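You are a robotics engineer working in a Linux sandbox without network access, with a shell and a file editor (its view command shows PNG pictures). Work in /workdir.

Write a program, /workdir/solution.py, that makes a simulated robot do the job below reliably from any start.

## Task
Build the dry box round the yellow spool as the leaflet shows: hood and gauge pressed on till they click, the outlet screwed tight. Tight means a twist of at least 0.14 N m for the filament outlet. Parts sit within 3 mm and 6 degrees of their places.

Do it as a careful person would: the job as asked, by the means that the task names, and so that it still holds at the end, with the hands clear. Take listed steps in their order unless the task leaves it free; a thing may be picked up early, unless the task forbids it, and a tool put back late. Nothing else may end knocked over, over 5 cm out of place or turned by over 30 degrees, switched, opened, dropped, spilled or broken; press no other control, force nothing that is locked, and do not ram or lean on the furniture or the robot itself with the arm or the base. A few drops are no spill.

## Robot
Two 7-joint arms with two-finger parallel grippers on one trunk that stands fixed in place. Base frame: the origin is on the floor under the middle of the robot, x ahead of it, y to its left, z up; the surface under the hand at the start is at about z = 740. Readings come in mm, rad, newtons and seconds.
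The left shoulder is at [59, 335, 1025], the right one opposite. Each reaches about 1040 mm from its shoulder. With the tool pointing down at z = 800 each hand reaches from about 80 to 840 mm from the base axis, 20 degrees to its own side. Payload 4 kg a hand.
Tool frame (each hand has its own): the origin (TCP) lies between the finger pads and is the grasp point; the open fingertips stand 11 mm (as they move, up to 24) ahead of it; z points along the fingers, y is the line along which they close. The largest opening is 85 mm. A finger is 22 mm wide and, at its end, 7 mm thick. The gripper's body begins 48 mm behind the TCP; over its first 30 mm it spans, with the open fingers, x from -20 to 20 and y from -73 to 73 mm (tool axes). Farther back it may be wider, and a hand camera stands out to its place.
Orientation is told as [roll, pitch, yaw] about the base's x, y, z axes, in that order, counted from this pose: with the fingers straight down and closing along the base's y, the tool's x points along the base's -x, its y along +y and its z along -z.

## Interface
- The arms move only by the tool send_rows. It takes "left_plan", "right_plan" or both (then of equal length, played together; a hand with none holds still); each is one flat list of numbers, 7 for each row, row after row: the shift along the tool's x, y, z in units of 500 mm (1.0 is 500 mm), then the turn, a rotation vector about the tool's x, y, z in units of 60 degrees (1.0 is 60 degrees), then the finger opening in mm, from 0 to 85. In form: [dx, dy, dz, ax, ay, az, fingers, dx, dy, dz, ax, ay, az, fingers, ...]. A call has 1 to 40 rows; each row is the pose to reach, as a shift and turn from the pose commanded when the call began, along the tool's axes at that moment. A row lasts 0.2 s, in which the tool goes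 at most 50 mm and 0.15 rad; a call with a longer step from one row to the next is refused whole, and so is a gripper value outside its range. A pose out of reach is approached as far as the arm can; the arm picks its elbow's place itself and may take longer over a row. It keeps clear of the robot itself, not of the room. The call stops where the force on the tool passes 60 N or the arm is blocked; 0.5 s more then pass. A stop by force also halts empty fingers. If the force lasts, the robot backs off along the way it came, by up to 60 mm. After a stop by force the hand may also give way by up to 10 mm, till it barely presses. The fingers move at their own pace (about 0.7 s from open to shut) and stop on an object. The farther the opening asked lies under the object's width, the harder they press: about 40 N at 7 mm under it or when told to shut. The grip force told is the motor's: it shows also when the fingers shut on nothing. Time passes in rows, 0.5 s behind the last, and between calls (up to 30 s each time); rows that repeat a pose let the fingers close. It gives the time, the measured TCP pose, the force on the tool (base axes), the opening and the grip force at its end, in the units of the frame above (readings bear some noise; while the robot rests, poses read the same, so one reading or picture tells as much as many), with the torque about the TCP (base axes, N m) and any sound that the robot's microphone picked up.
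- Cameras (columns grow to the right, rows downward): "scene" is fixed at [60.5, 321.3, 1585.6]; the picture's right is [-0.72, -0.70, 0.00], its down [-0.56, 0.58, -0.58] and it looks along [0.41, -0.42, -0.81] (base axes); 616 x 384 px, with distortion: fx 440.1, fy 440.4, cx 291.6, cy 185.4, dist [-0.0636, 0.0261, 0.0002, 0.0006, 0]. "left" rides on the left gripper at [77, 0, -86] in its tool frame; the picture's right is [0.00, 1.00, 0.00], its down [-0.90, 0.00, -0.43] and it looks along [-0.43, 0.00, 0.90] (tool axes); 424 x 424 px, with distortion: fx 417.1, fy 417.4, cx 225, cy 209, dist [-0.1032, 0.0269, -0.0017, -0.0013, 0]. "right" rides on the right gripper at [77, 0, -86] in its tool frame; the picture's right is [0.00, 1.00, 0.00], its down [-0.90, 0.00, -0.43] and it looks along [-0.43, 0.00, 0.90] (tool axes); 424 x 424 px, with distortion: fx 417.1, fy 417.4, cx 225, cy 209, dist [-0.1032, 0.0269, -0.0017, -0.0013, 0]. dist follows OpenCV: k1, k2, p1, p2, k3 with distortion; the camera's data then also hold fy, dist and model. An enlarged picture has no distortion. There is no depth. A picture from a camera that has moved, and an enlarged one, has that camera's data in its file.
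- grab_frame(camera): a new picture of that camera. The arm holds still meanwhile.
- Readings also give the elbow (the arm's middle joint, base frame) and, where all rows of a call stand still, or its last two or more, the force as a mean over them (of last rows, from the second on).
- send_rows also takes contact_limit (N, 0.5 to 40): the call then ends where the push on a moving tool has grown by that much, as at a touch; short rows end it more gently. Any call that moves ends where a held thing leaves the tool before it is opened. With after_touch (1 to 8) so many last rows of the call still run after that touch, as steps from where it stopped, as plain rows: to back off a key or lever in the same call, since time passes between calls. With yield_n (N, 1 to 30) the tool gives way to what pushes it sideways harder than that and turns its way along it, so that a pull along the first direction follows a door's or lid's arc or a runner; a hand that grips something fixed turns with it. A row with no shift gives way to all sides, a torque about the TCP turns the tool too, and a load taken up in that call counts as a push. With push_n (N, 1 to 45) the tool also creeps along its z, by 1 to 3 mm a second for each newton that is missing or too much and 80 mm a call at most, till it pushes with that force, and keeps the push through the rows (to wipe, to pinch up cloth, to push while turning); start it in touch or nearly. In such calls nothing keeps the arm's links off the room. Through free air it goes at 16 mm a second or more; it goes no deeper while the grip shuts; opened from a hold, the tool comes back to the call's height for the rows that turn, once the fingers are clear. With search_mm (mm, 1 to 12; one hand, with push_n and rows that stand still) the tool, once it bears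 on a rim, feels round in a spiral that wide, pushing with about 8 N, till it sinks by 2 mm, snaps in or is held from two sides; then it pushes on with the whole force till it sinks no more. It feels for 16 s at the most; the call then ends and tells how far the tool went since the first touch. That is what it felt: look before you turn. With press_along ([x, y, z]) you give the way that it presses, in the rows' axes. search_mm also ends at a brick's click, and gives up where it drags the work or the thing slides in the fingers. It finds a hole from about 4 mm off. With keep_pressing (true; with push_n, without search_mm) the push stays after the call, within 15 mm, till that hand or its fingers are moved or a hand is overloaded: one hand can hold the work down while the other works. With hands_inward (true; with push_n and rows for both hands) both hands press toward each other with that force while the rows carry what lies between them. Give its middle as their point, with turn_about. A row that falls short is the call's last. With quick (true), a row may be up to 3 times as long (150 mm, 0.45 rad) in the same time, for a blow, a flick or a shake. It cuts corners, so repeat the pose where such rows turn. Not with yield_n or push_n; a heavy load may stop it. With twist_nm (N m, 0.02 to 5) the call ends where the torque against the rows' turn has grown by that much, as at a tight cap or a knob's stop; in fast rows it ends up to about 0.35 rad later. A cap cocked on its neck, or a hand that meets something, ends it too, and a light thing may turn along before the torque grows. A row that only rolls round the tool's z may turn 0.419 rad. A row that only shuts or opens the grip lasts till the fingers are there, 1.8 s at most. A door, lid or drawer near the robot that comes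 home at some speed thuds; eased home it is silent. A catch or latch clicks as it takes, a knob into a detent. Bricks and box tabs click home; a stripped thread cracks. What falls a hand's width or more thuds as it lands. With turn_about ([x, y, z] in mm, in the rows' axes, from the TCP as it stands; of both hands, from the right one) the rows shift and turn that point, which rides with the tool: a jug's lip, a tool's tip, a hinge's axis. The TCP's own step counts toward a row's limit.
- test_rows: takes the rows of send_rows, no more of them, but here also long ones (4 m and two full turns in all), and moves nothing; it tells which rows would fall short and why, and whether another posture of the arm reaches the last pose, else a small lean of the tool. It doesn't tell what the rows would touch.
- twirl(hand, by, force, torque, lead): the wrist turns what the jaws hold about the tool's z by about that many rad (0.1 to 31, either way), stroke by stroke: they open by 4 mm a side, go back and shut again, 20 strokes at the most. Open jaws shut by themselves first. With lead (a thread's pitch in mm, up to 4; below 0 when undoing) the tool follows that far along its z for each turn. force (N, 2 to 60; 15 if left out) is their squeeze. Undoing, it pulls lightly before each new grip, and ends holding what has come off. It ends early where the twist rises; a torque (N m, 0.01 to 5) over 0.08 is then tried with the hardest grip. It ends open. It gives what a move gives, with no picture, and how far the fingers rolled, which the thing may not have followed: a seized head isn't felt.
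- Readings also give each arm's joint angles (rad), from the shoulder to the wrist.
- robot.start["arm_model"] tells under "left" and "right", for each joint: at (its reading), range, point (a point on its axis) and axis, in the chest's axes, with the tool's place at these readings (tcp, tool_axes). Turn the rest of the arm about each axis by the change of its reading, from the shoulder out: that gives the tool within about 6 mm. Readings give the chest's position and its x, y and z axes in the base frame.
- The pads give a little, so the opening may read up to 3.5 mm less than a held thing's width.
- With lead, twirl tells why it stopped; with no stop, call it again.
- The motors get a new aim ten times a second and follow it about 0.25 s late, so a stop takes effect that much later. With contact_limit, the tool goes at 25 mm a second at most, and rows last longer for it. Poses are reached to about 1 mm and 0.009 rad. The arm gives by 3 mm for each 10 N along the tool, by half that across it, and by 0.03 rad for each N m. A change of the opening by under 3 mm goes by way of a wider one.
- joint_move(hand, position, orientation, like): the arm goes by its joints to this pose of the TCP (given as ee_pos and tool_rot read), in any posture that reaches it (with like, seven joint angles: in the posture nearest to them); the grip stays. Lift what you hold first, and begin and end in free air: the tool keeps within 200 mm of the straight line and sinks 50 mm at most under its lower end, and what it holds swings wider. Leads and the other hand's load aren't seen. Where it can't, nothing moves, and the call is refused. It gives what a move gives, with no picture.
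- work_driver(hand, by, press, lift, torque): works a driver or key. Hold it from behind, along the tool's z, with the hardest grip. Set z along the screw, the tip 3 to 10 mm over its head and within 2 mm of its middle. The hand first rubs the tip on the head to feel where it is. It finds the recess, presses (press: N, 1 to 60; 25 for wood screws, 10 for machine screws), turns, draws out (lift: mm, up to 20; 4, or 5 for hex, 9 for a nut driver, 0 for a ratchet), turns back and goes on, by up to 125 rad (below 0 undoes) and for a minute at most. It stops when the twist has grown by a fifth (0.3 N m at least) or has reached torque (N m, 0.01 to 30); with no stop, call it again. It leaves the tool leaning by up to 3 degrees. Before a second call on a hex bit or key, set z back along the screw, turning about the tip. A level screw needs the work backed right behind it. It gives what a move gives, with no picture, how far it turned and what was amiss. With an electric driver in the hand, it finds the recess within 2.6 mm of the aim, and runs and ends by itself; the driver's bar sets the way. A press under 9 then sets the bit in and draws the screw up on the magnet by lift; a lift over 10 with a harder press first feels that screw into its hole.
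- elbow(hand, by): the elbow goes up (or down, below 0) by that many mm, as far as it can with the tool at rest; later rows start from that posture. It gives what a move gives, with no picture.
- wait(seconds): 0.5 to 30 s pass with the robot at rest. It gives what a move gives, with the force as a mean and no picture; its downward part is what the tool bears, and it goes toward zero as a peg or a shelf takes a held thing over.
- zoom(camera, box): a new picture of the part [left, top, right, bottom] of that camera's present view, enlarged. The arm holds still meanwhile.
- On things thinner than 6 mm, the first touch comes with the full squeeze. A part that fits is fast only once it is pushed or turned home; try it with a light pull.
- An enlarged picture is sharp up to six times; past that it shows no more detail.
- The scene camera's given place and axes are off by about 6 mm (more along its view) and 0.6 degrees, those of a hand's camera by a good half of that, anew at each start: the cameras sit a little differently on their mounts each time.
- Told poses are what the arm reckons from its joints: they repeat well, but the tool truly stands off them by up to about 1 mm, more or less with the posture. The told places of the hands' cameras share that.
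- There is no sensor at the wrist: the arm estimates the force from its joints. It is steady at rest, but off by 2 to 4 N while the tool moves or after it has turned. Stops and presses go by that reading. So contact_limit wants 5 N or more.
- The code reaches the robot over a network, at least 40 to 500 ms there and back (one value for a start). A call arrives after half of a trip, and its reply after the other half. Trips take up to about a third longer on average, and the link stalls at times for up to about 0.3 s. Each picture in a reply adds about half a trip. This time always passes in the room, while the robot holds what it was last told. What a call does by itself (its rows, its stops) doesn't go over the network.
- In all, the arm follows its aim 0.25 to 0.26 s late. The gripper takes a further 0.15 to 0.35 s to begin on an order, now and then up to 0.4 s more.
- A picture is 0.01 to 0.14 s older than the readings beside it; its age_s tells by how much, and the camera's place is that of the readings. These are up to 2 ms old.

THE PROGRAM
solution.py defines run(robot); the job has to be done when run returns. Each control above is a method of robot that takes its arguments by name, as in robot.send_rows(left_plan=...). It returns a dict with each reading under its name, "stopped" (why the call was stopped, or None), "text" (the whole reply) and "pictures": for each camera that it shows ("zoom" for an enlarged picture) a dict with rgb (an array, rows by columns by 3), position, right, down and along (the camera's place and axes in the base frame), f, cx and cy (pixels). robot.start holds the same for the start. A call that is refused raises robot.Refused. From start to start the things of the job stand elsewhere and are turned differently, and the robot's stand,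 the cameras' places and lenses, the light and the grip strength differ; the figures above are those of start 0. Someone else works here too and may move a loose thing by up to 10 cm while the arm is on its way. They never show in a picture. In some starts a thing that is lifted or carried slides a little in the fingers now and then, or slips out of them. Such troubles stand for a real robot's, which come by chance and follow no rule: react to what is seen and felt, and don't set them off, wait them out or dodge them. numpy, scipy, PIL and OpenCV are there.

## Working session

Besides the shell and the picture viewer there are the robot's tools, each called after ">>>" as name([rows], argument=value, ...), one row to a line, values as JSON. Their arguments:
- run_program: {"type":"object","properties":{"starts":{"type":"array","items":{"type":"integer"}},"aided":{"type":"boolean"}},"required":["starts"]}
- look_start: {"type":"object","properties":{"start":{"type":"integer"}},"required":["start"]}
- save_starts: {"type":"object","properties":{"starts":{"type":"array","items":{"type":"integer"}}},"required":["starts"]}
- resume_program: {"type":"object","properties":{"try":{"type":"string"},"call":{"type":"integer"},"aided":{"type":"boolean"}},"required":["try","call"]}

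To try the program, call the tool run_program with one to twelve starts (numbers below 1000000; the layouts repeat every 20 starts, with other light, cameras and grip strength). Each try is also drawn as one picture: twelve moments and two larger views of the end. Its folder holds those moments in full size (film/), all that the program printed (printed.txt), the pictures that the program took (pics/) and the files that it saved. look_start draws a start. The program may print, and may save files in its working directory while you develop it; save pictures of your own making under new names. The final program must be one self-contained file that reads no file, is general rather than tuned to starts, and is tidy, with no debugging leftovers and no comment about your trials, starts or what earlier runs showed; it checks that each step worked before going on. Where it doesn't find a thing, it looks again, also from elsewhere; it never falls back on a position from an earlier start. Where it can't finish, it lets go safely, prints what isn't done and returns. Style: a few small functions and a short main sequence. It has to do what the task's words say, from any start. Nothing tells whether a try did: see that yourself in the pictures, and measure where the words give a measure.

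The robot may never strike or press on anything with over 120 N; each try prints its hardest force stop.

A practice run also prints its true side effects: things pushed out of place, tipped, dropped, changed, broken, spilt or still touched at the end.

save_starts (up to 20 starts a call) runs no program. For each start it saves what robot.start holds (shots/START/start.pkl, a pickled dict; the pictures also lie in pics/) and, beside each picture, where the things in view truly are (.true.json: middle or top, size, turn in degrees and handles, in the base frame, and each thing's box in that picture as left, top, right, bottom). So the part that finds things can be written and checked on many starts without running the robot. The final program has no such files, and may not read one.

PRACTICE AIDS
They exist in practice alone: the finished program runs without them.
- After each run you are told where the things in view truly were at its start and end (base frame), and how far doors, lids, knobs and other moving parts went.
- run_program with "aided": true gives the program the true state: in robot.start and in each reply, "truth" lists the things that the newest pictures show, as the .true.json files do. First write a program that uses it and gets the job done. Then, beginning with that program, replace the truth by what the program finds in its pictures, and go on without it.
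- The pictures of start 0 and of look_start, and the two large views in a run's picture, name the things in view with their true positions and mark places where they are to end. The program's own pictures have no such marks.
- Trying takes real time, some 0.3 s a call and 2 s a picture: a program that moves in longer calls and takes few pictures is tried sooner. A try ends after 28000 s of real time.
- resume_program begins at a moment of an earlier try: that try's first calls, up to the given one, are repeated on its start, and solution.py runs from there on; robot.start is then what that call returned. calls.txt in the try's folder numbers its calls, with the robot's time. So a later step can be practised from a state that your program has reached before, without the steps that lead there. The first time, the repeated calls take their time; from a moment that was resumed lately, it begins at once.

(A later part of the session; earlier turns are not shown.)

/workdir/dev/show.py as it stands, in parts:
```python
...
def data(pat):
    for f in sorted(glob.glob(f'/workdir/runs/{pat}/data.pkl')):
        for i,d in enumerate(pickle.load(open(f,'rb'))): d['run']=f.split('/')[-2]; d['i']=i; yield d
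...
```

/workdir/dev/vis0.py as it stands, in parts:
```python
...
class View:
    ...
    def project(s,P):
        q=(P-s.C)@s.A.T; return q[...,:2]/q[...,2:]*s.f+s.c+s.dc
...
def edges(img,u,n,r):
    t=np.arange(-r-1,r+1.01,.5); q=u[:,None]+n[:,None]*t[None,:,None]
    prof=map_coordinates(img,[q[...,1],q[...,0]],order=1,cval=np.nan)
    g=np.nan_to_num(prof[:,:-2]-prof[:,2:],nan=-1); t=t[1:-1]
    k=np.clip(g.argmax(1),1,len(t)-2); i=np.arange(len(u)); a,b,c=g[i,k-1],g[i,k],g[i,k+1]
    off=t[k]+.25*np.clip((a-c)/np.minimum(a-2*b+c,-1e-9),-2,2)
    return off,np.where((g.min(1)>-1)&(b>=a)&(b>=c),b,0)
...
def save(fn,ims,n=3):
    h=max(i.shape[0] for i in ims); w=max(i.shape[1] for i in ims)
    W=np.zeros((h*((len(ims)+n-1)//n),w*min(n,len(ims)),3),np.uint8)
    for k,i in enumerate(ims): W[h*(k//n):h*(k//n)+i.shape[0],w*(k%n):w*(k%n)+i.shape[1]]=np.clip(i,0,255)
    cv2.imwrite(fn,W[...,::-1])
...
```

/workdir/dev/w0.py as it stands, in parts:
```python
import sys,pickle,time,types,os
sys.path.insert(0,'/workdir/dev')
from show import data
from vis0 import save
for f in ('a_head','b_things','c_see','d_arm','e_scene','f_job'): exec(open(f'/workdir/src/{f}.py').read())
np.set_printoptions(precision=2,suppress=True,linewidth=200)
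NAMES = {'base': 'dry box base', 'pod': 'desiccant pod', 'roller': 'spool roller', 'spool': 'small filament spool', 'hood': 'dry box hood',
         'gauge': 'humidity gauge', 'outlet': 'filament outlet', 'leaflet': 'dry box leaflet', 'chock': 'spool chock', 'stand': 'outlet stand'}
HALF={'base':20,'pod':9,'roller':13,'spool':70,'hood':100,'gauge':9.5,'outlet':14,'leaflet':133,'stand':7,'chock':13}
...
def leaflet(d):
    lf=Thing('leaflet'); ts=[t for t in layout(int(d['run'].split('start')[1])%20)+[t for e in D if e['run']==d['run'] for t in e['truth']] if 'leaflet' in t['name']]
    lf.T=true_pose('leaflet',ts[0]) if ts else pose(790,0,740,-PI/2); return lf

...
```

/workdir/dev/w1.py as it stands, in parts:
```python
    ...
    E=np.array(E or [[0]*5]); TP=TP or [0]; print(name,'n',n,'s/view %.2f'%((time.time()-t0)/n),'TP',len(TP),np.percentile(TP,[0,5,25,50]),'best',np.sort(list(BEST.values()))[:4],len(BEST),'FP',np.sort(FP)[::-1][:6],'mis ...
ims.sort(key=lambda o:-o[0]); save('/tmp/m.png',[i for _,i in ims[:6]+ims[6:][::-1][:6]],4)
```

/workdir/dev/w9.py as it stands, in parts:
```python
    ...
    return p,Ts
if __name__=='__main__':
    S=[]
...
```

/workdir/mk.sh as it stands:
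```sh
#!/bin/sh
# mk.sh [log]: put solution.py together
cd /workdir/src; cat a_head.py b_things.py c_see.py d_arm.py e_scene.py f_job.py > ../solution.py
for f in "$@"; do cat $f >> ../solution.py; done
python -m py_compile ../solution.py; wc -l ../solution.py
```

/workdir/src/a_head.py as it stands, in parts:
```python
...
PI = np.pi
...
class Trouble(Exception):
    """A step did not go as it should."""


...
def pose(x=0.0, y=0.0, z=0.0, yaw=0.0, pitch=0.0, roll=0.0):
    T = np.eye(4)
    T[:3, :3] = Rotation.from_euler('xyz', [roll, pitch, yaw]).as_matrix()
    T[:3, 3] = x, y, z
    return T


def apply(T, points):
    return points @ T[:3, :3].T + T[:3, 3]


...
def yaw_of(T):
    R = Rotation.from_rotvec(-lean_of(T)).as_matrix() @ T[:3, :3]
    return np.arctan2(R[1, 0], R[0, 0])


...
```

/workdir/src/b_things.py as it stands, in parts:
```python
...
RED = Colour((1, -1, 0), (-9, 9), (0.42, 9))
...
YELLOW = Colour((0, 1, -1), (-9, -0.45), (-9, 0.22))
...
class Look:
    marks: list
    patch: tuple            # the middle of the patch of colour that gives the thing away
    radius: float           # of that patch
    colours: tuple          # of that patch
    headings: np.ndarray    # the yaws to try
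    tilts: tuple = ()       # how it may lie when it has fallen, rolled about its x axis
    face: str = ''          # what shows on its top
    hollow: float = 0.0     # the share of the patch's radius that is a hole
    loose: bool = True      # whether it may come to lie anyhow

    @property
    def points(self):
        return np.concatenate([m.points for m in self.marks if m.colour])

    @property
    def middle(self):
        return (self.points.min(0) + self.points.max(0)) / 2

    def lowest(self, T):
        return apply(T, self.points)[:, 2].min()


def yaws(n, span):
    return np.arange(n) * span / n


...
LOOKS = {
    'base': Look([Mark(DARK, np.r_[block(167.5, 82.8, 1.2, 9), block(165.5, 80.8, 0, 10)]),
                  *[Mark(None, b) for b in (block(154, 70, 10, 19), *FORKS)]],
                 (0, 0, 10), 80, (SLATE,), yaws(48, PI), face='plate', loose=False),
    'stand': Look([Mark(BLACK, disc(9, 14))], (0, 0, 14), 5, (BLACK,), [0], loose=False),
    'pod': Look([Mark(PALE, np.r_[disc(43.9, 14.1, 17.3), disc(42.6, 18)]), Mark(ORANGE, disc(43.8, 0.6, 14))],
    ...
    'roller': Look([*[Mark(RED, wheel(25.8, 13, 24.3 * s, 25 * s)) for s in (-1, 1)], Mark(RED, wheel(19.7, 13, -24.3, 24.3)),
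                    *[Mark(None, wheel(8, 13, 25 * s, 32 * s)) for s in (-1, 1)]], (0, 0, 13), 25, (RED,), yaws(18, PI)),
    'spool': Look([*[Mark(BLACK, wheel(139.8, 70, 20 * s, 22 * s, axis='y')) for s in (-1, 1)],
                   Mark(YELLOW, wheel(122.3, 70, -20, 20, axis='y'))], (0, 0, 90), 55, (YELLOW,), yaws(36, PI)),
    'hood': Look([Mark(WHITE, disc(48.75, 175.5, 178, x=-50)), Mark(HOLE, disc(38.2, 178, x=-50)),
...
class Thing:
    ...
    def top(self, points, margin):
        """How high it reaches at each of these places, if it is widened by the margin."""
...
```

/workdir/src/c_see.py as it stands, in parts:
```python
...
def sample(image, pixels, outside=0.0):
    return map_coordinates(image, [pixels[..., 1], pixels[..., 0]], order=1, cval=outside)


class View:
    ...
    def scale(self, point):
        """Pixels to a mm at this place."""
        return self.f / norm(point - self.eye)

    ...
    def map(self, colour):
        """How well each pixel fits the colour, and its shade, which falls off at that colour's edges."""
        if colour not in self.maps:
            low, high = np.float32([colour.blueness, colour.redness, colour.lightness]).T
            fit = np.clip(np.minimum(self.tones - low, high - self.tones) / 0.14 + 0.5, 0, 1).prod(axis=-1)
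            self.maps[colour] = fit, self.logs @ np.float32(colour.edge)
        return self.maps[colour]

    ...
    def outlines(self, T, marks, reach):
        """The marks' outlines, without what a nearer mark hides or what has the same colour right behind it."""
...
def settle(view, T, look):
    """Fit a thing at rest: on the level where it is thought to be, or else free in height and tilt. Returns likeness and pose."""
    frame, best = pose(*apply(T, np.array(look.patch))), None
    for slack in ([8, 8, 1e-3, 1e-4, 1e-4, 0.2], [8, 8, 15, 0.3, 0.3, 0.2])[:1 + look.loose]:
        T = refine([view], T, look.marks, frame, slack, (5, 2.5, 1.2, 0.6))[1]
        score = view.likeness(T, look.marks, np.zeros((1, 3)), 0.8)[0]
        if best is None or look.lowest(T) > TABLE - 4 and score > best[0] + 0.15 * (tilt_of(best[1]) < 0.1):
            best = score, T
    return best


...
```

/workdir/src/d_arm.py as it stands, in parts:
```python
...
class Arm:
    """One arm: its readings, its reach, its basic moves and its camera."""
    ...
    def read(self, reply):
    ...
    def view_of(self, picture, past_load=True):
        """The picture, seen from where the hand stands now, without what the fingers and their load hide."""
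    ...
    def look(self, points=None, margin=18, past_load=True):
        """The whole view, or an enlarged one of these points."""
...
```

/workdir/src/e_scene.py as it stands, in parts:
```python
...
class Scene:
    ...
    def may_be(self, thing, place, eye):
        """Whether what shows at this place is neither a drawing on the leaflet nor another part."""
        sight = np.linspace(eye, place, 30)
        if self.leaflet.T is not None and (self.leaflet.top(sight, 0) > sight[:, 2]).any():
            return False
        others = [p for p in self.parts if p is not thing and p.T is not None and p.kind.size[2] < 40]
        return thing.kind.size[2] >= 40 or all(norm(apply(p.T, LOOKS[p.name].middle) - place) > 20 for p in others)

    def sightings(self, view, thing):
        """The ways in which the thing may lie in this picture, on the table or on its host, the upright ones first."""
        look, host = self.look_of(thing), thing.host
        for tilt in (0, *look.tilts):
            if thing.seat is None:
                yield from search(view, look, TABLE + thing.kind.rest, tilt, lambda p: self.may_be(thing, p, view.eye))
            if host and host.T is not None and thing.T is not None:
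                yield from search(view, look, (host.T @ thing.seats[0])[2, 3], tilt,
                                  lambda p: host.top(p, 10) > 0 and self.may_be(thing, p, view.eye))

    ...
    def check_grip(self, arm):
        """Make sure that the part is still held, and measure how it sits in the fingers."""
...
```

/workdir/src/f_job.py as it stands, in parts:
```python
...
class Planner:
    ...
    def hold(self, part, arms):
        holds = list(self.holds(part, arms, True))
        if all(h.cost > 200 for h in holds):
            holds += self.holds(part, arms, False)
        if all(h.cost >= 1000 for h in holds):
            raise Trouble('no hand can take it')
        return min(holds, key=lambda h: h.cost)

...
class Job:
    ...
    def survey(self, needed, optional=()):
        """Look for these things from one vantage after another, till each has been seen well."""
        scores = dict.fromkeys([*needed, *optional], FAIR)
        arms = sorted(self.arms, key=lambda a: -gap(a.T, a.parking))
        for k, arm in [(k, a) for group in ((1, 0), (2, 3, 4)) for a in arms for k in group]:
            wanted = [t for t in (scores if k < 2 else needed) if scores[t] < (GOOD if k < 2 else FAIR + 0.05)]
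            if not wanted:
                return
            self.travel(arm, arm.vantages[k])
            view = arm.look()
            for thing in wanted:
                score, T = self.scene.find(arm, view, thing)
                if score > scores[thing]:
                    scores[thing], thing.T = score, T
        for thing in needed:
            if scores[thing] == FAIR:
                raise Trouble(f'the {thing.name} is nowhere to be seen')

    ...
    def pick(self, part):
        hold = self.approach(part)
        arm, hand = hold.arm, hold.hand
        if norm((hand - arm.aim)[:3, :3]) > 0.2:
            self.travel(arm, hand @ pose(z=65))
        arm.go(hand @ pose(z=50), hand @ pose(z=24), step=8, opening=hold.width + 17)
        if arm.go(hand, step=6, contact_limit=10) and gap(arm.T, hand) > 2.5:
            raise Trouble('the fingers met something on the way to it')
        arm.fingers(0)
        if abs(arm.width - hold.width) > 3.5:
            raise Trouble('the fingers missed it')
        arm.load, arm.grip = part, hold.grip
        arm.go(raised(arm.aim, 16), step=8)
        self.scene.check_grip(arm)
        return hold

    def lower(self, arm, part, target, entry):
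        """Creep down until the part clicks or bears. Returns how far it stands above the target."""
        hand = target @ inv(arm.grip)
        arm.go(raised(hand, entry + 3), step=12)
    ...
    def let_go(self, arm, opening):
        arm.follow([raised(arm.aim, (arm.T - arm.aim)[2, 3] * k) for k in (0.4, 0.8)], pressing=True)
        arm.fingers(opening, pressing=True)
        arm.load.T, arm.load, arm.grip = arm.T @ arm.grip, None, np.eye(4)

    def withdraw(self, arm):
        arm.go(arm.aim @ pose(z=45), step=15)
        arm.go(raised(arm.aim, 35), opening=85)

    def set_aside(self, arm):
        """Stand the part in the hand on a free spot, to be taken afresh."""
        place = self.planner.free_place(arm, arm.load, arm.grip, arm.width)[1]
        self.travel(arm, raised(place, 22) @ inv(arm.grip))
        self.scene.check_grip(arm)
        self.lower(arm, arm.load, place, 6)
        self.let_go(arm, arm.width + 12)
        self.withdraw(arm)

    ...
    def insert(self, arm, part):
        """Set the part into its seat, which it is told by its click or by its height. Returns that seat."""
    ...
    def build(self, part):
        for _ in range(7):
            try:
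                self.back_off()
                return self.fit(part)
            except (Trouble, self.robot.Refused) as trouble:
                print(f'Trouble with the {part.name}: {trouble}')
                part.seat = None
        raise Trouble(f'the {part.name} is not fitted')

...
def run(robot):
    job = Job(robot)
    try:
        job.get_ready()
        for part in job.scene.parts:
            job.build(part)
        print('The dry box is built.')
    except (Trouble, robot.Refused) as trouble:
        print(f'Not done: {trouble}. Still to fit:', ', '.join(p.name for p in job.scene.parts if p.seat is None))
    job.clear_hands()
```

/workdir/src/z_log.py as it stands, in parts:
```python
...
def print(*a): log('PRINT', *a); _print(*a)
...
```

```bash
cd /workdir/runs/034_start1; grep -v "examine hood 0.00" log.txt | cut -c1-170 | head -110
```

```text
  14   17.8 mount [3.7 1.4 5.5] [ 1.9 -3.1  4.1] share 0.68
  25   36.6 mount [-0.3 -0.4  5.2] [-3.4 -7.9 -2.9] share 0.67
  25   36.6 leaflet 0.65 [816 -91 873] yaw -93 tilt 0
  28   41.1    examine base 0.58 [429   1 760] yaw 82 tilt 0 ERR [-3.8  4.1 -0. ] 0.2 truetilt 0
  29   41.1    examine base 0.00 none
  30   41.1    examine base 0.64 [429   1 760] yaw 82 tilt 0 ERR [-3.9  3.6  0. ] 0.2 truetilt 0
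  31   41.1    examine pod 0.34 [ 431 -281  749] yaw -131 tilt 180 ERR [-1.1  1.  -0. ]  truetilt 0
  32   41.1    examine pod 0.21 [ 721 -207  762] yaw -90 tilt 96 ERR [289.4  75.5  12.7]  truetilt 0
  33   41.1    examine pod 0.00 none
  34   41.1    examine roller 0.91 [347 152 753] yaw 11 tilt 0 ERR [-1.2 -0.9  0. ] 0.5 truetilt 90
  35   41.1    examine roller 0.67 [350 284 753] yaw 175 tilt 0 ERR [-2.3 -1.  -0. ] -0.0 truetilt 90
  36   41.1    examine spool 0.69 [587 191 818] yaw 167 tilt 4 ERR [-3.  -0.7  1. ] -0.1 truetilt 90
  37   41.1    examine gauge 0.46 [ 430 -278  763] yaw -13 tilt 26 ERR [ 84.8 -17.9  13.8]  truetilt 0
  38   41.1    examine gauge 0.40 [725  97 757] yaw 89 tilt 50 ERR [380.  356.9   8.2]  truetilt 0
  39   41.1    examine gauge 0.30 [ 716 -204  759] yaw 107 tilt 43 ERR [370.7  55.8  10.4]  truetilt 0
  40   41.1    examine outlet 0.98 [334  47 754] yaw 1 tilt 0 ERR [-1.2 -0.7  0. ]  truetilt 0
  41   41.1    examine stand 0.74 [324 -33 747] yaw -0 tilt 0 ERR [-1.1 -2.6  0. ]  truetilt 0
  44   59.4    examine base 0.53 [430   2 760] yaw 82 tilt 0 ERR [-2.5  4.8 -0. ] 0.2 truetilt 0
  45   59.4    examine pod 0.00 none
  46   59.4    examine roller 0.93 [351 284 753] yaw -5 tilt 0 ERR [-1.1 -1.   0. ] 0.0 truetilt 90
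  47   59.4    examine spool 0.69 [589 191 817] yaw 167 tilt 0 ERR [-1.1 -0.8  0. ] 0.0 truetilt 90
  48   59.4    examine gauge 0.46 [724  98 760] yaw 86 tilt 49 ERR [378.8 358.4  11.4]  truetilt 0
  52   75.7    examine base 0.70 [429  -3 760] yaw 82 tilt 0 ERR [-3.8  0.3  0. ] 0.1 truetilt 0
  53   75.7    examine base 0.00 none
  54   75.7    examine base 0.73 [429  -3 760] yaw 82 tilt 0 ERR [-3.8  0.3  0. ] 0.1 truetilt 0
  55   75.7    examine pod 0.24 [ 343 -254  762] yaw -146 tilt 90 ERR [-88.6  27.7  12.9]  truetilt 0
  56   75.7    examine pod 0.99 [ 432 -282  749] yaw -1 tilt 0 ERR [-0.2  0.1 -0. ]  truetilt 0
  57   75.7    examine gauge 0.94 [ 345 -260  749] yaw -1 tilt 0 ERR [-0.1  0.3  0.5]  truetilt 0
  60   84.8    examine hood 0.62 [ 551 -147  840] yaw 91 tilt 0 ERR [ 0.3 -0.   0. ] -1.7 truetilt 0
  60   84.8 SURVEY done
  62   93.7    examine pod 0.98 [ 432 -282  749] yaw -0 tilt 0 ERR [-0.1 -0.3  0. ]  truetilt 0
  64   95.8    examine pod 0.98 [ 432 -282  749] yaw 1 tilt 0 ERR [ 0.1 -0.1  0. ]  truetilt 0
  64   95.8 PICK pod right [ 432. -282.  770.] twist 3.03 lean 0.0 cost 1 True
  69  103.6    grip 0.84 [  0.5  -0.  -30. ] lean [-0.1 -0.1] w 44.0  [-0.2  0.1 -0.2]  truetilt 0
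  71  112.0    grip 0.80 [  0.5  -0.1 -30.1] lean [-0.2 -0.1] w 44.0  [ 0.1 -0.1  0.5]  truetilt 0
  72  112.0    track base True 0.69 [433  -2 760] yaw 82 tilt 0 ERR [-0.4 -0.6 -0. ] 0.1 truetilt 0
  74  114.4    grip 0.85 [  0.6  -0.1 -30. ] lean [-0.2 -0.2] w 44.0  [-0.1 -0.2 -0.2]  truetilt 0
  81  124.9   LOWER pod proud -0.0 F 7.24 lag [0.  0.1 3.5] [] stretch 501
  86  130.2    track base True 0.74 [433  -3 760] yaw 82 tilt 0 ERR [-0.4 -0.  -0. ] 0.1 truetilt 0
  87  130.2 SITS pod True 0.93 [-0.1 -0.7  0. ] [433  -3 759] yaw -174 tilt 0 ERR [ 0.4 -0.9  0. ]  truetilt 0
  89  134.5    examine roller 0.96 [349 153 753] yaw 11 tilt 0 ERR [ 0.7 -0.1  0. ] 0.3 truetilt 90
  91  136.4    examine roller 0.99 [349 153 753] yaw 11 tilt 0 ERR [0.5 0.2 0. ] 0.3 truetilt 90
  91  136.4 PICK roller right [349. 153. 772.] twist 2.31 lean 0.0 cost 0 True
  96  143.9    grip 0.70 [ -0.  -0. -33.] lean [ 0. -0.] w 20.0  [-0.6 -0.5  0.6] 0.2 truetilt 90
  98  148.3    grip 0.78 [ -0.1   0.1 -33. ] lean [0. 0.] w 20.0  [-0.6  0.4  0.4] 0.3 truetilt 90
  99  148.3    track base True 0.62 [433  -3 760] yaw 82 tilt 0 ERR [-0.1 -0.2  0. ] 0.1 truetilt 0
 101  150.6    grip 0.81 [ -0.1  -0.  -32.9] lean [-0. -0.] w 20.0  [-0.4  0.1  0.6] 0.3 truetilt 90
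 110  164.1   LOWER roller proud 0.2 F 8.68 lag [0.1 0.2 4.7] [] stretch 534
 115  169.6    track base True 0.65 [433  -3 760] yaw 82 tilt 0 ERR [-0.3 -0.4 -0. ] 0.1 truetilt 0
 116  169.6 SITS roller True 0.90 [0.  0.6 0. ] [439  39 774] yaw 172 tilt 0 ERR [ 0.1 -0.  -0. ] 0.1 truetilt 90
 119  183.5    examine roller 0.99 [352 284 753] yaw -5 tilt 0 ERR [ 0.4 -0.8  0. ] 0.0 truetilt 90
 121  185.4    examine roller 0.99 [353 285 753] yaw -5 tilt 0 ERR [ 0.9 -0.2  0. ] 0.1 truetilt 90
 121  185.4 PICK roller left [353. 285. 772.] twist 3.21 lean 0.0 cost 5 True
 126  192.8    grip 0.72 [  0.6   0.1 -32.1] lean [0. 0.] w 20.0  [-0.5  0.5  0.5] 0.8 truetilt 90
 129  203.3    grip 0.79 [  1.1  -0.  -31.8] lean [-0. -0.] w 19.5  [0.8 0.1 0.7] 0.3 truetilt 90
 130  203.3    track base True 0.78 [434  -4 760] yaw 82 tilt 0 ERR [ 1.1 -0.5  0. ] 0.3 truetilt 0
 132  205.7    grip 0.88 [  1.   -0.  -31.7] lean [-0. -0.] w 19.5  [ 0.4  0.2 -0.1] 0.4 truetilt 90
 141  218.5   LOWER roller proud 0.2 F 4.83 lag [0.  0.1 4.9] [] stretch 530
 146  224.0    track base True 0.76 [434  -4 760] yaw 82 tilt 0 ERR [-0.3 -0.6 -0. ] 0.3 truetilt 0
 147  224.0 SITS roller True 0.91 [ 0.7 -0.1  0. ] [428 -45 774] yaw -8 tilt 0 ERR [-1.  -0.2  0. ] 0.3 truetilt 90
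 150  235.5    examine spool 0.84 [590 191 818] yaw 167 tilt 4 ERR [ 0.4 -1.2  1. ] 0.1 truetilt 90
 152  237.1    examine spool 0.84 [590 191 818] yaw 168 tilt 4 ERR [ 0.4 -0.8  1. ] 0.5 truetilt 90
 152  237.1 PICK spool left [587. 192. 876.] twist 3.18 lean 0.07 cost 9 True
 157  244.9    grip 0.46 [   0.3   -0.5 -127.9] lean [-0.1 -0. ] w 44.0  [-0.8  0.1  1.1] 0.4 truetilt 90
 159  254.1    grip 0.50 [   0.3   -0.8 -127.8] lean [-0.2 -0. ] w 44.0  [-0.5 -0.7  1.9] 0.4 truetilt 90
 160  254.1    track base True 0.79 [434  -4 760] yaw 82 tilt 0 ERR [-1.1 -0.2  0. ] 0.3 truetilt 0
 162  258.1    grip 0.45 [   0.1   -0.9 -127.7] lean [-0.3 -0. ] w 44.0  [-0.2 -1.   1.9] 0.4 truetilt 90
 169  268.5   LOWER spool proud 1.0 F 3.43 lag [0.1 0.4 4.5] [] stretch 536
 174  273.8    track base False 0.24 [435  -4 760] yaw 81 tilt 0 ERR [-1.2 -1.1  0. ] -0.6 truetilt 0
 175  273.8 SITS spool True 0.83 [ 0.4  0.4 -0. ] [434  -4 842] yaw 82 tilt 0 ERR [ 0.  -1.1  1. ] 0.3 truetilt 90
 178  289.4    examine hood 0.98 [ 550 -148  840] yaw 94 tilt 0 ERR [-0.6 -0.5 -0. ] 0.5 truetilt 0
 180  291.0    examine hood 0.98 [ 551 -147  840] yaw 94 tilt 0 ERR [-0.5 -0.2 -0. ] 0.5 truetilt 0
 180  291.0 PICK hood right [ 550. -143.  942.] twist 1.27 lean 0.0 cost 1 True
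 185  298.1    grip 0.73 [  -0.9    0.3 -218.1] lean [ 0.1 -0.1] w 16.0  [-0.6 -0.6  0.6] 0.5 truetilt 0
 186  301.6        send_rows ['stopped in row 10 (right hand): the held thing left the tool; the commanded pose is now the measured one'] [524.5, -108.1, 1077.9]
 186  301.6 PRINT Trouble with the hood: stopped in row 10 (right hand): the held thing left the tool
 192  308.9    examine hood 0.03 [ 527 -109  840] yaw 89 tilt 0 ERR [139.5  36.8  51. ] 22.0 truetilt 90
 217  395.7 PRINT Trouble with the hood: the hood is nowhere to be seen
 220  413.4    examine hood 0.02 [ 524 -109  840] yaw 91 tilt 0 ERR [136.9  37.1  51. ] 24.3 truetilt 90
 245  499.1 PRINT Trouble with the hood: the hood is nowhere to be seen
 248  516.7    examine hood 0.02 [ 525 -108  840] yaw 91 tilt 0 ERR [138.4  37.7  51. ] 23.6 truetilt 90
 273  602.8 PRINT Trouble with the hood: the hood is nowhere to be seen
 276  620.4    examine hood 0.03 [ 529 -108  840] yaw 87 tilt 0 ERR [141.6  38.1  51. ] 20.2 truetilt 90
 301  706.3 PRINT Trouble with the hood: the hood is nowhere to be seen
 304  724.0    examine hood 0.02 [ 526 -109  840] yaw 90 tilt 0 ERR [138.5  37.4  51. ] 23.4 truetilt 90
 329  809.6 PRINT Trouble with the hood: the hood is nowhere to be seen
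 332  827.1    examine hood 0.04 [ 528 -108  840] yaw 87 tilt 0 ERR [141.   37.5  51. ] 20.5 truetilt 90
 357  913.1 PRINT Trouble with the hood: the hood is nowhere to be seen
 357  913.1 PRINT Not done: the hood is not fitted. Still to fit: hood, gauge, outlet
```

View /workdir/runs/034_start1/film.png

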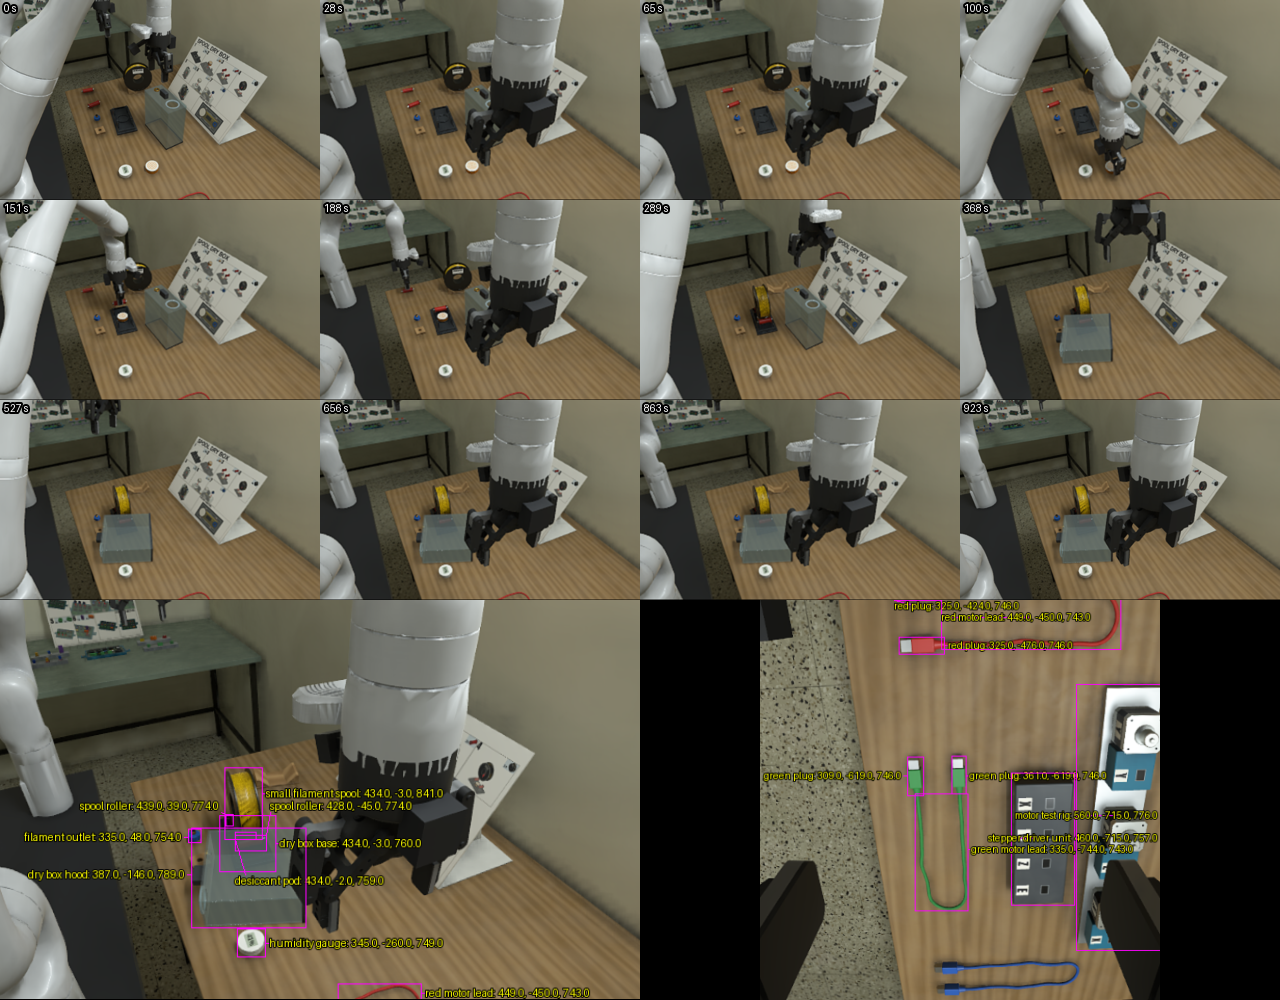

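```bash
cd /workdir/dev; cat > u0.py <<'E'
import sys,pickle,time,glob,os
sys.path.insert(0,'/workdir/dev')
from vis0 import save
for f in ('a_head','b_things','c_see','d_arm','e_scene','f_job'): exec(open(f'/workdir/src/{f}.py').read())
np.set_printoptions(precision=2,suppress=True,linewidth=200)
NAMES = {'base': 'dry box base', 'pod': 'desiccant pod', 'roller': 'spool roller', 'spool': 'small filament spool', 'hood': 'dry box hood',
         'gauge': 'humidity gauge', 'outlet': 'filament outlet', 'leaflet': 'dry box leaflet', 'chock': 'spool chock', 'stand': 'outlet stand'}
HALF={'base':20,'pod':9,'roller':13,'spool':70,'hood':100,'gauge':9.5,'outlet':14,'leaflet':133,'stand':7,'chock':13}
def true_pose(name, t):
    T = pose(*t['centre'][:2], t['centre'][2] - HALF[name], np.radians(t['yaw'])+PI/2*(name=='roller'))
    if abs(T[2,3]-740)<1.1: T[2,3]=740
    return T
def load(run): return {d['n']:dict(d,run=run) for d in pickle.load(open(glob.glob(f'/workdir/runs/{run}/data.pkl')[0],'rb'))}
def arm_of(d):
    a=Arm.__new__(Arm); a.T,a.mount,a.wood,a.width,a.grip=d['T'],d['mount'],d['wood'],d['width'],d['grip']; a.load=d['load'] and Thing(d['load']); return a
def view(d,past=True): v=arm_of(d).view_of(d['pic'],past); v.raw=d['pic']['rgb']; return v
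def scene_of(d):
    s=Scene(); pool=[s.base,*s.parts,s.leaflet,s.chock,s.stand]
    for n,T,seat in d['things']:
        t=next(t for t in pool if t.name==n); pool.remove(t); t.seen,t.seat=T,seat
    return s
def thing(s,n): return next(t for t in [s.base,*s.parts] if t.name==n)
def raw(v,text=''):
    im=np.ascontiguousarray(np.clip(255*(v.raw/255)**.8,0,255).astype(np.uint8)); cv2.putText(im,text,(2,14),0,.45,(255,0,255)); return im
def drawm(v,T,marks,text=''):
    im=raw(v,text); r=max(1.7,.8*v.scale(apply(T,marks[0].points.mean(0))))
    for c,_,u,n in v.outlines(T,marks,r):
        fit,shade=v.map(c); a=sample(fit,u-r*n); b=np.clip((sample(shade,u-r*n,-9)-sample(shade,u+r*n,9))/.25,0,1); h=sample(v.hidden,u,1)
        for p,x,y,z in zip(u,a,b,h): cv2.circle(im,(int(np.clip(p[0],-999,999)),int(np.clip(p[1],-999,999))),1,(128,128,128) if z>.5 else (255,0,0) if x<.5 else (0,0,255) if y<.5 else (0,255,0),-1)
    return im
def drawe(v,T,marks,text='',reach=.6):
    im=raw(v,text); pl,n,off,c=v.edges(T,marks,max(2,reach*v.scale(apply(T,marks[0].points.mean(0)))))
    for q,cc in zip(v.project(pl)[::2],c[::2]): cv2.circle(im,(int(round(q[0])),int(round(q[1]))),0,(0,255,0) if cc>.03 else (255,0,0),-1)
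    return im
if __name__=='__main__' and sys.argv[0].endswith('u0.py'):
    D=load(sys.argv[1]); size=int(os.environ.get('S',320)); save('/tmp/m.png',[cv2.resize(raw(view(D[int(n)]),n),(size,size),interpolation=cv2.INTER_AREA) for n in sys.argv[2:]],1280//size)
E
cat > u1.py <<'E'
exec(open('/workdir/dev/u0.py').read())
D=load('034_start1'); ims=[]; look=LOOKS['base']
for n in (28,44,52):
    v=view(D[n]); X=true_pose('base',[t for t in D[n]['truth'] if t['name']==NAMES['base']][0]); s,T=settle(v,X,look); ims.append(drawm(v,T,look.marks,f'{n} {s:.2f} {(T-X)[:2,3]}'))
ims+=[raw(view(D[n]),str(n)) for n in (185,193,197)]
save('/tmp/m.png',ims,3)
E
python u1.py; grep -h "held hood" ../runs/02[4-7]*/log.txt -H | cut -c9-100; sed -n '/^18[0-9] /p' ../runs/034_start1/joints.txt | cut -c1-170
```

```text
024_start17/log.txt:  held hood w 16.0 [-0.5 -0.  -0.2] 0 z 973 t 265.9
024_start17/log.txt:  held hood w 16.0 [-0.2  0.  -0. ] 5 z 1128 t 270.1
024_start17/log.txt:  held hood w 16.0 [-0.9 -0.3  0.1] 0 z 997 t 275.5
024_start17/log.txt:  held hood w 16.0 [-0.4 -0.2 -0.4] 5 z 1128 t 297.5
024_start17/log.txt:  held hood w 16.0 [-0.7  0.1 -0.4] 0 z 997 t 302.8
024_start17/log.txt:  held hood w 16.0 [-1.  -0.2 -0.4] 5 z 1127 t 324.8
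024_start17/log.txt:  held hood w 16.0 [-0.5 -0.5  0. ] 0 z 998 t 330.2
025_start0/log.txt:  held hood w 16.1 [-0.3  0.5 -5.5] 0 z 973 t 248.1
025_start0/log.txt:  held hood w 16.1 [0.6 0.4 0.5] 0 z 1134 t 253.7
025_start0/log.txt:  held hood w 16.1 [ 0.2 -0.4  0. ] 0 z 1003 t 258.3
025_start3/log.txt:  held hood w 0.0 [  0.2   1.4 -30.7] 0 z 973 t 223.0
025_start3/log.txt:  held hood w 16.0 [ 0.4 -0.3 -0.6] 0 z 973 t 238.3
025_start3/log.txt:  held hood w 16.0 [ 0.3  0.2 -0.4] 2 z 1128 t 242.2
025_start3/log.txt:  held hood w 16.0 [0.  0.3 0.2] 0 z 997 t 247.0
026_start11/log.txt:  held hood w 16.0 [-0.2  0.3  0.1] 0 z 958 t 261.1
026_start11/log.txt:  held hood w 16.0 [-0.8  0.6  0. ] 0 z 1130 t 269.3
026_start11/log.txt:  held hood w 16.0 [-0.1  0.2  0. ] 0 z 998 t 275.4
026_start4/log.txt:  held hood w 16.1 [-0.4 -0.   0.8] 0 z 959 t 237.0
026_start5/log.txt:  held hood w 16.0 [ 0.1 -0.3  0.2] 0 z 958 t 228.0
026_start5/log.txt:  held hood w 16.0 [-0.3  0.3 -0.4] 2 z 1128 t 238.4
026_start5/log.txt:  held hood w 16.0 [-0.5  0.2  0.3] 1 z 997 t 243.2
026_start6/log.txt:  held hood w 16.1 [0.6 0.4 0.1] 0 z 958 t 268.8
026_start6/log.txt:  held hood w 16.1 [ 0.8  0.6 -0.3] 0 z 1129 t 274.4
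026_start6/log.txt:  held hood w 16.1 [0.9 0.7 0.3] 0 z 997 t 279.7
026_start6/log.txt:  held hood w 16.1 [ 0.8 -0.1  0.1] 0 z 1128 t 292.6
026_start6/log.txt:  held hood w 16.1 [ 0.9  0.  -0.3] 0 z 998 t 298.1
181 send_ r [ 551 -143  966] [0.0, 0.0, 1.64] q [0.56, 0.58, 0.34, 1.34, -0.19, 1.26, -1.72] w 32.5 F [-3.6, 1.3, 2.0]
182 send_ r [ 550 -143  942] [0.0, 0.0, 1.64] q [0.55, 0.6, 0.33, 1.38, -0.2, 1.19, -1.71] w 32.5 F [0.5, -1.4, -0.5]
183 send_ r [ 550 -144  942] [-0.0, 0.0, 1.63] q [0.56, 0.6, 0.34, 1.39, -0.2, 1.18, -1.72] w 16.0 F [1.6, -3.0, -1.1]
184 send_ r [ 550 -143  959] [-0.0, 0.0, 1.63] q [0.56, 0.58, 0.34, 1.36, -0.19, 1.23, -1.72] w 16.0 F [1.3, -1.2, -3.1]
186 send_ r [ 524 -108 1078] [-0.01, 0.0, 1.59] q [0.64, 0.5, 0.36, 1.12, -0.17, 1.55, -1.87] w 0.0 F [1.9, 0.1, -2.3]
187 send_ r [ 525 -108 1076] [-0.01, 0.0, 1.59] q [0.64, 0.5, 0.36, 1.12, -0.17, 1.54, -1.88] w 0.0 F [1.7, 0.3, -2.9]
188 send_ r [ 525 -108 1076] [-0.01, 0.0, 1.59] q [0.64, 0.5, 0.36, 1.12, -0.17, 1.54, -1.88] w 14.0 F [1.6, 0.7, -2.9]
189 send_ r [ 525 -108 1121] [-0.01, 0.0, 1.59] q [0.63, 0.5, 0.36, 0.97, -0.17, 1.69, -1.88] w 14.0 F [0.2, -0.3, -2.2]Traceback (most recent call last):
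  File "/workdir/dev/u1.py", line 5, in <module>
    ims+=[raw(view(D[n]),str(n)) for n in (185,193,197)]
                   ~^^^
KeyError: 197
```

View /tmp/m.png

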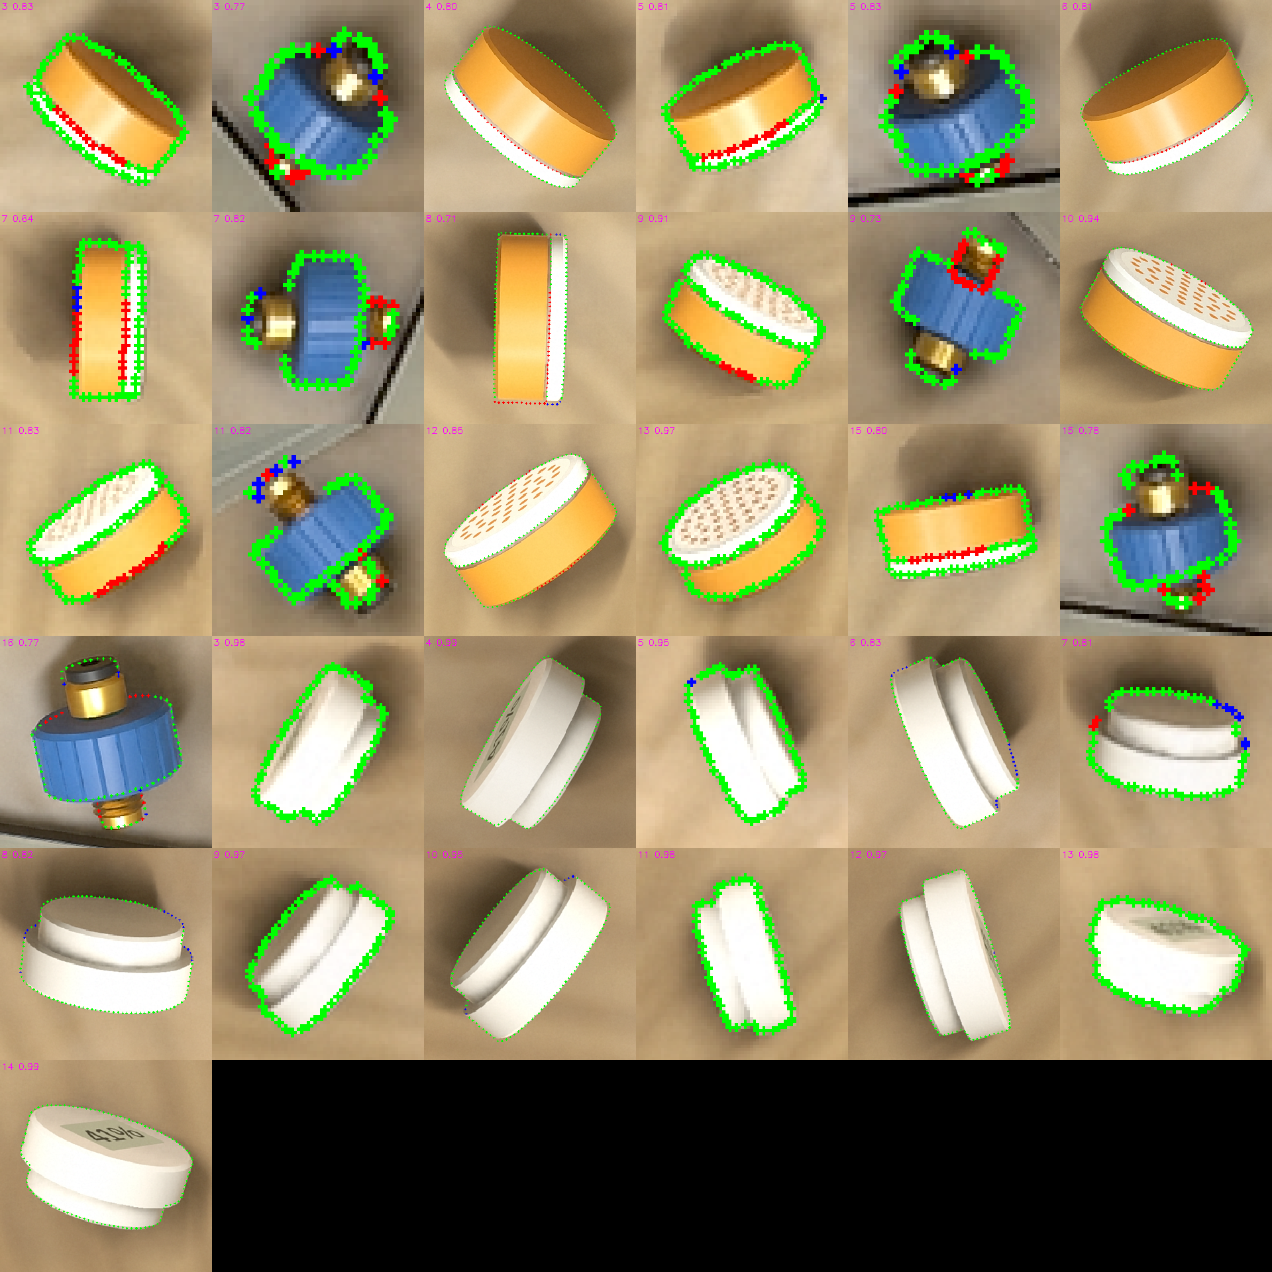

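```bash
cd /workdir/dev; python - <<'E'
exec(open('/workdir/dev/u0.py').read())
print([n for n in load('034_start1') if 184<n<218])
E
sed -i 's/(185,193,197)/(185,193,195)/' u1.py; python u1.py || (sed -i 's/(185,193,195)/(185,193,196)/' u1.py; python u1.py)
```

```text
[185, 192, 193, 196, 198, 201, 203, 206, 208, 210, 213, 215, 217]Traceback (most recent call last):
  File "/workdir/dev/u1.py", line 5, in <module>
    ims+=[raw(view(D[n]),str(n)) for n in (185,193,195)]
                   ~^^^
KeyError: 195
```

View /tmp/m.png

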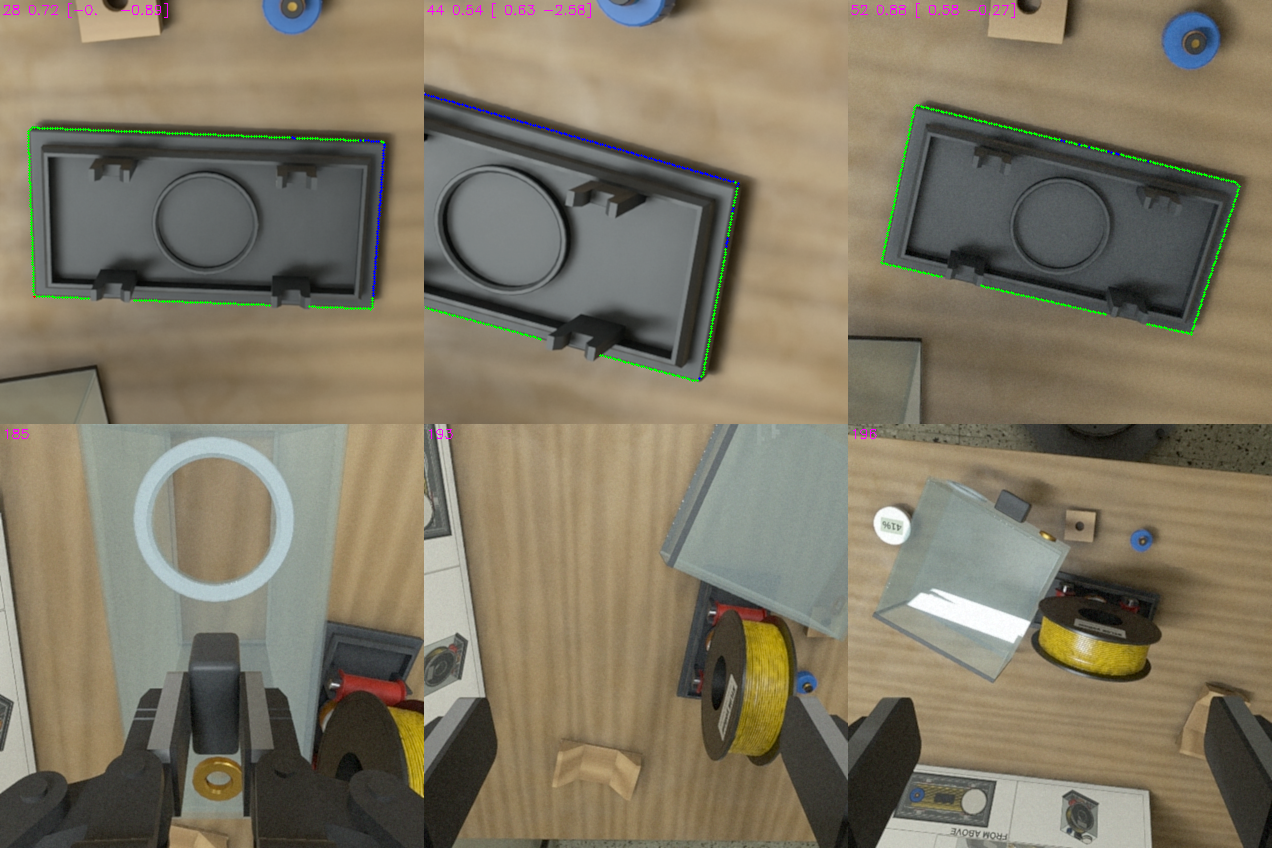

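```bash
cd /workdir/src; python - <<'E'
def sub(f,*pairs):
    s=open(f).read()
    for a,b in pairs:
        assert s.count(a)==1,(f,a,s.count(a)); s=s.replace(a,b)
    open(f,'w').write(s)
sub('a_head.py',('''    """A step did not go as it should."""
''','''    """A step did not go as it should, and can be tried again."""


class Failure(Exception):
    """The job cannot be finished."""
'''))
sub('b_things.py',("    loose: bool = True      # whether it may come to lie anyhow\n","    loose: bool = True      # whether it may come to lie anyhow\n    axle: str = ''          # the level axis, if any, about which a turn does not show\n"),
 ("(RED,), yaws(18, PI)),","(RED,), yaws(18, PI), axle='x'),"),("(YELLOW,), yaws(36, PI)),","(YELLOW,), yaws(36, PI), axle='y'),"))
sub('c_see.py',("""    frame, best = pose(*apply(T, np.array(look.patch))), None
    for slack in ([8, 8, 1e-3, 1e-4, 1e-4, 0.2], [8, 8, 15, 0.3, 0.3, 0.2])[:1 + look.loose]:""",
"""    frame, best = pose(*apply(T, np.array(look.patch)), yaw_of(T)), None
    tips = [1e-4 if axis == look.axle else 0.3 for axis in 'xy']
    for slack in ([8, 8, 1e-3, 1e-4, 1e-4, 0.2], [8, 8, 15, *tips, 0.2])[:1 + look.loose]:"""))
sub('e_scene.py',("self.leaflet.top(sight, 0)","self.leaflet.top(sight, 8)"),("        for tilt in (0, *look.tilts):","        for tilt in (0,) if thing.T is None else (0, *look.tilts):"))
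sub('f_job.py',("raise Trouble(f'the {thing.name} is nowhere to be seen')","raise Failure(f'the {thing.name} is nowhere to be seen')"),
("        raise Trouble(f'the {part.name} is not fitted')","        raise Failure(f'the {part.name} could not be fitted')"),
("""    except (Trouble, robot.Refused) as trouble:
        print(f'Not done""","""    except (Failure, Trouble, robot.Refused) as trouble:
        print(f'Not done"""),
("""        self.scene.check_grip(arm)
        return hold
""","""        self.scene.check_grip(arm)
        if (hold.grip - arm.grip)[2, 3] > 4:
            self.put_down(arm, part.T)
            raise Trouble('it slid in the fingers')
        return hold
"""),
("""        self.scene.check_grip(arm)
        self.lower(arm, arm.load, place, 6)
        self.let_go(arm, arm.width + 12)
        self.withdraw(arm)
""","""        self.scene.check_grip(arm)
        self.put_down(arm, place)
"""),
("""    def set_aside(self, arm):""","""    def put_down(self, arm, place):
        self.lower(arm, arm.load, place, 3)
        self.let_go(arm, arm.width + 12)
        self.withdraw(arm)

    def set_aside(self, arm):"""))
E
cat > ../dev/ed.py <<'E'
def sub(f,*pairs):
    f='/workdir/src/'+f; s=open(f).read()
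    for a,b in pairs:
        assert s.count(a)==1,(f,a,s.count(a)); s=s.replace(a,b)
    open(f,'w').write(s)
def swap(f,start,end,new):
    f='/workdir/src/'+f; s=open(f).read(); assert s.count(start)==1,(start,s.count(start)); i=s.index(start); j=s.index(end,i+1) if end else len(s)
    open(f,'w').write(s[:i]+new+s[j:])
E
../mk.sh z_log.py
```

```text
1241 ../solution.py
```

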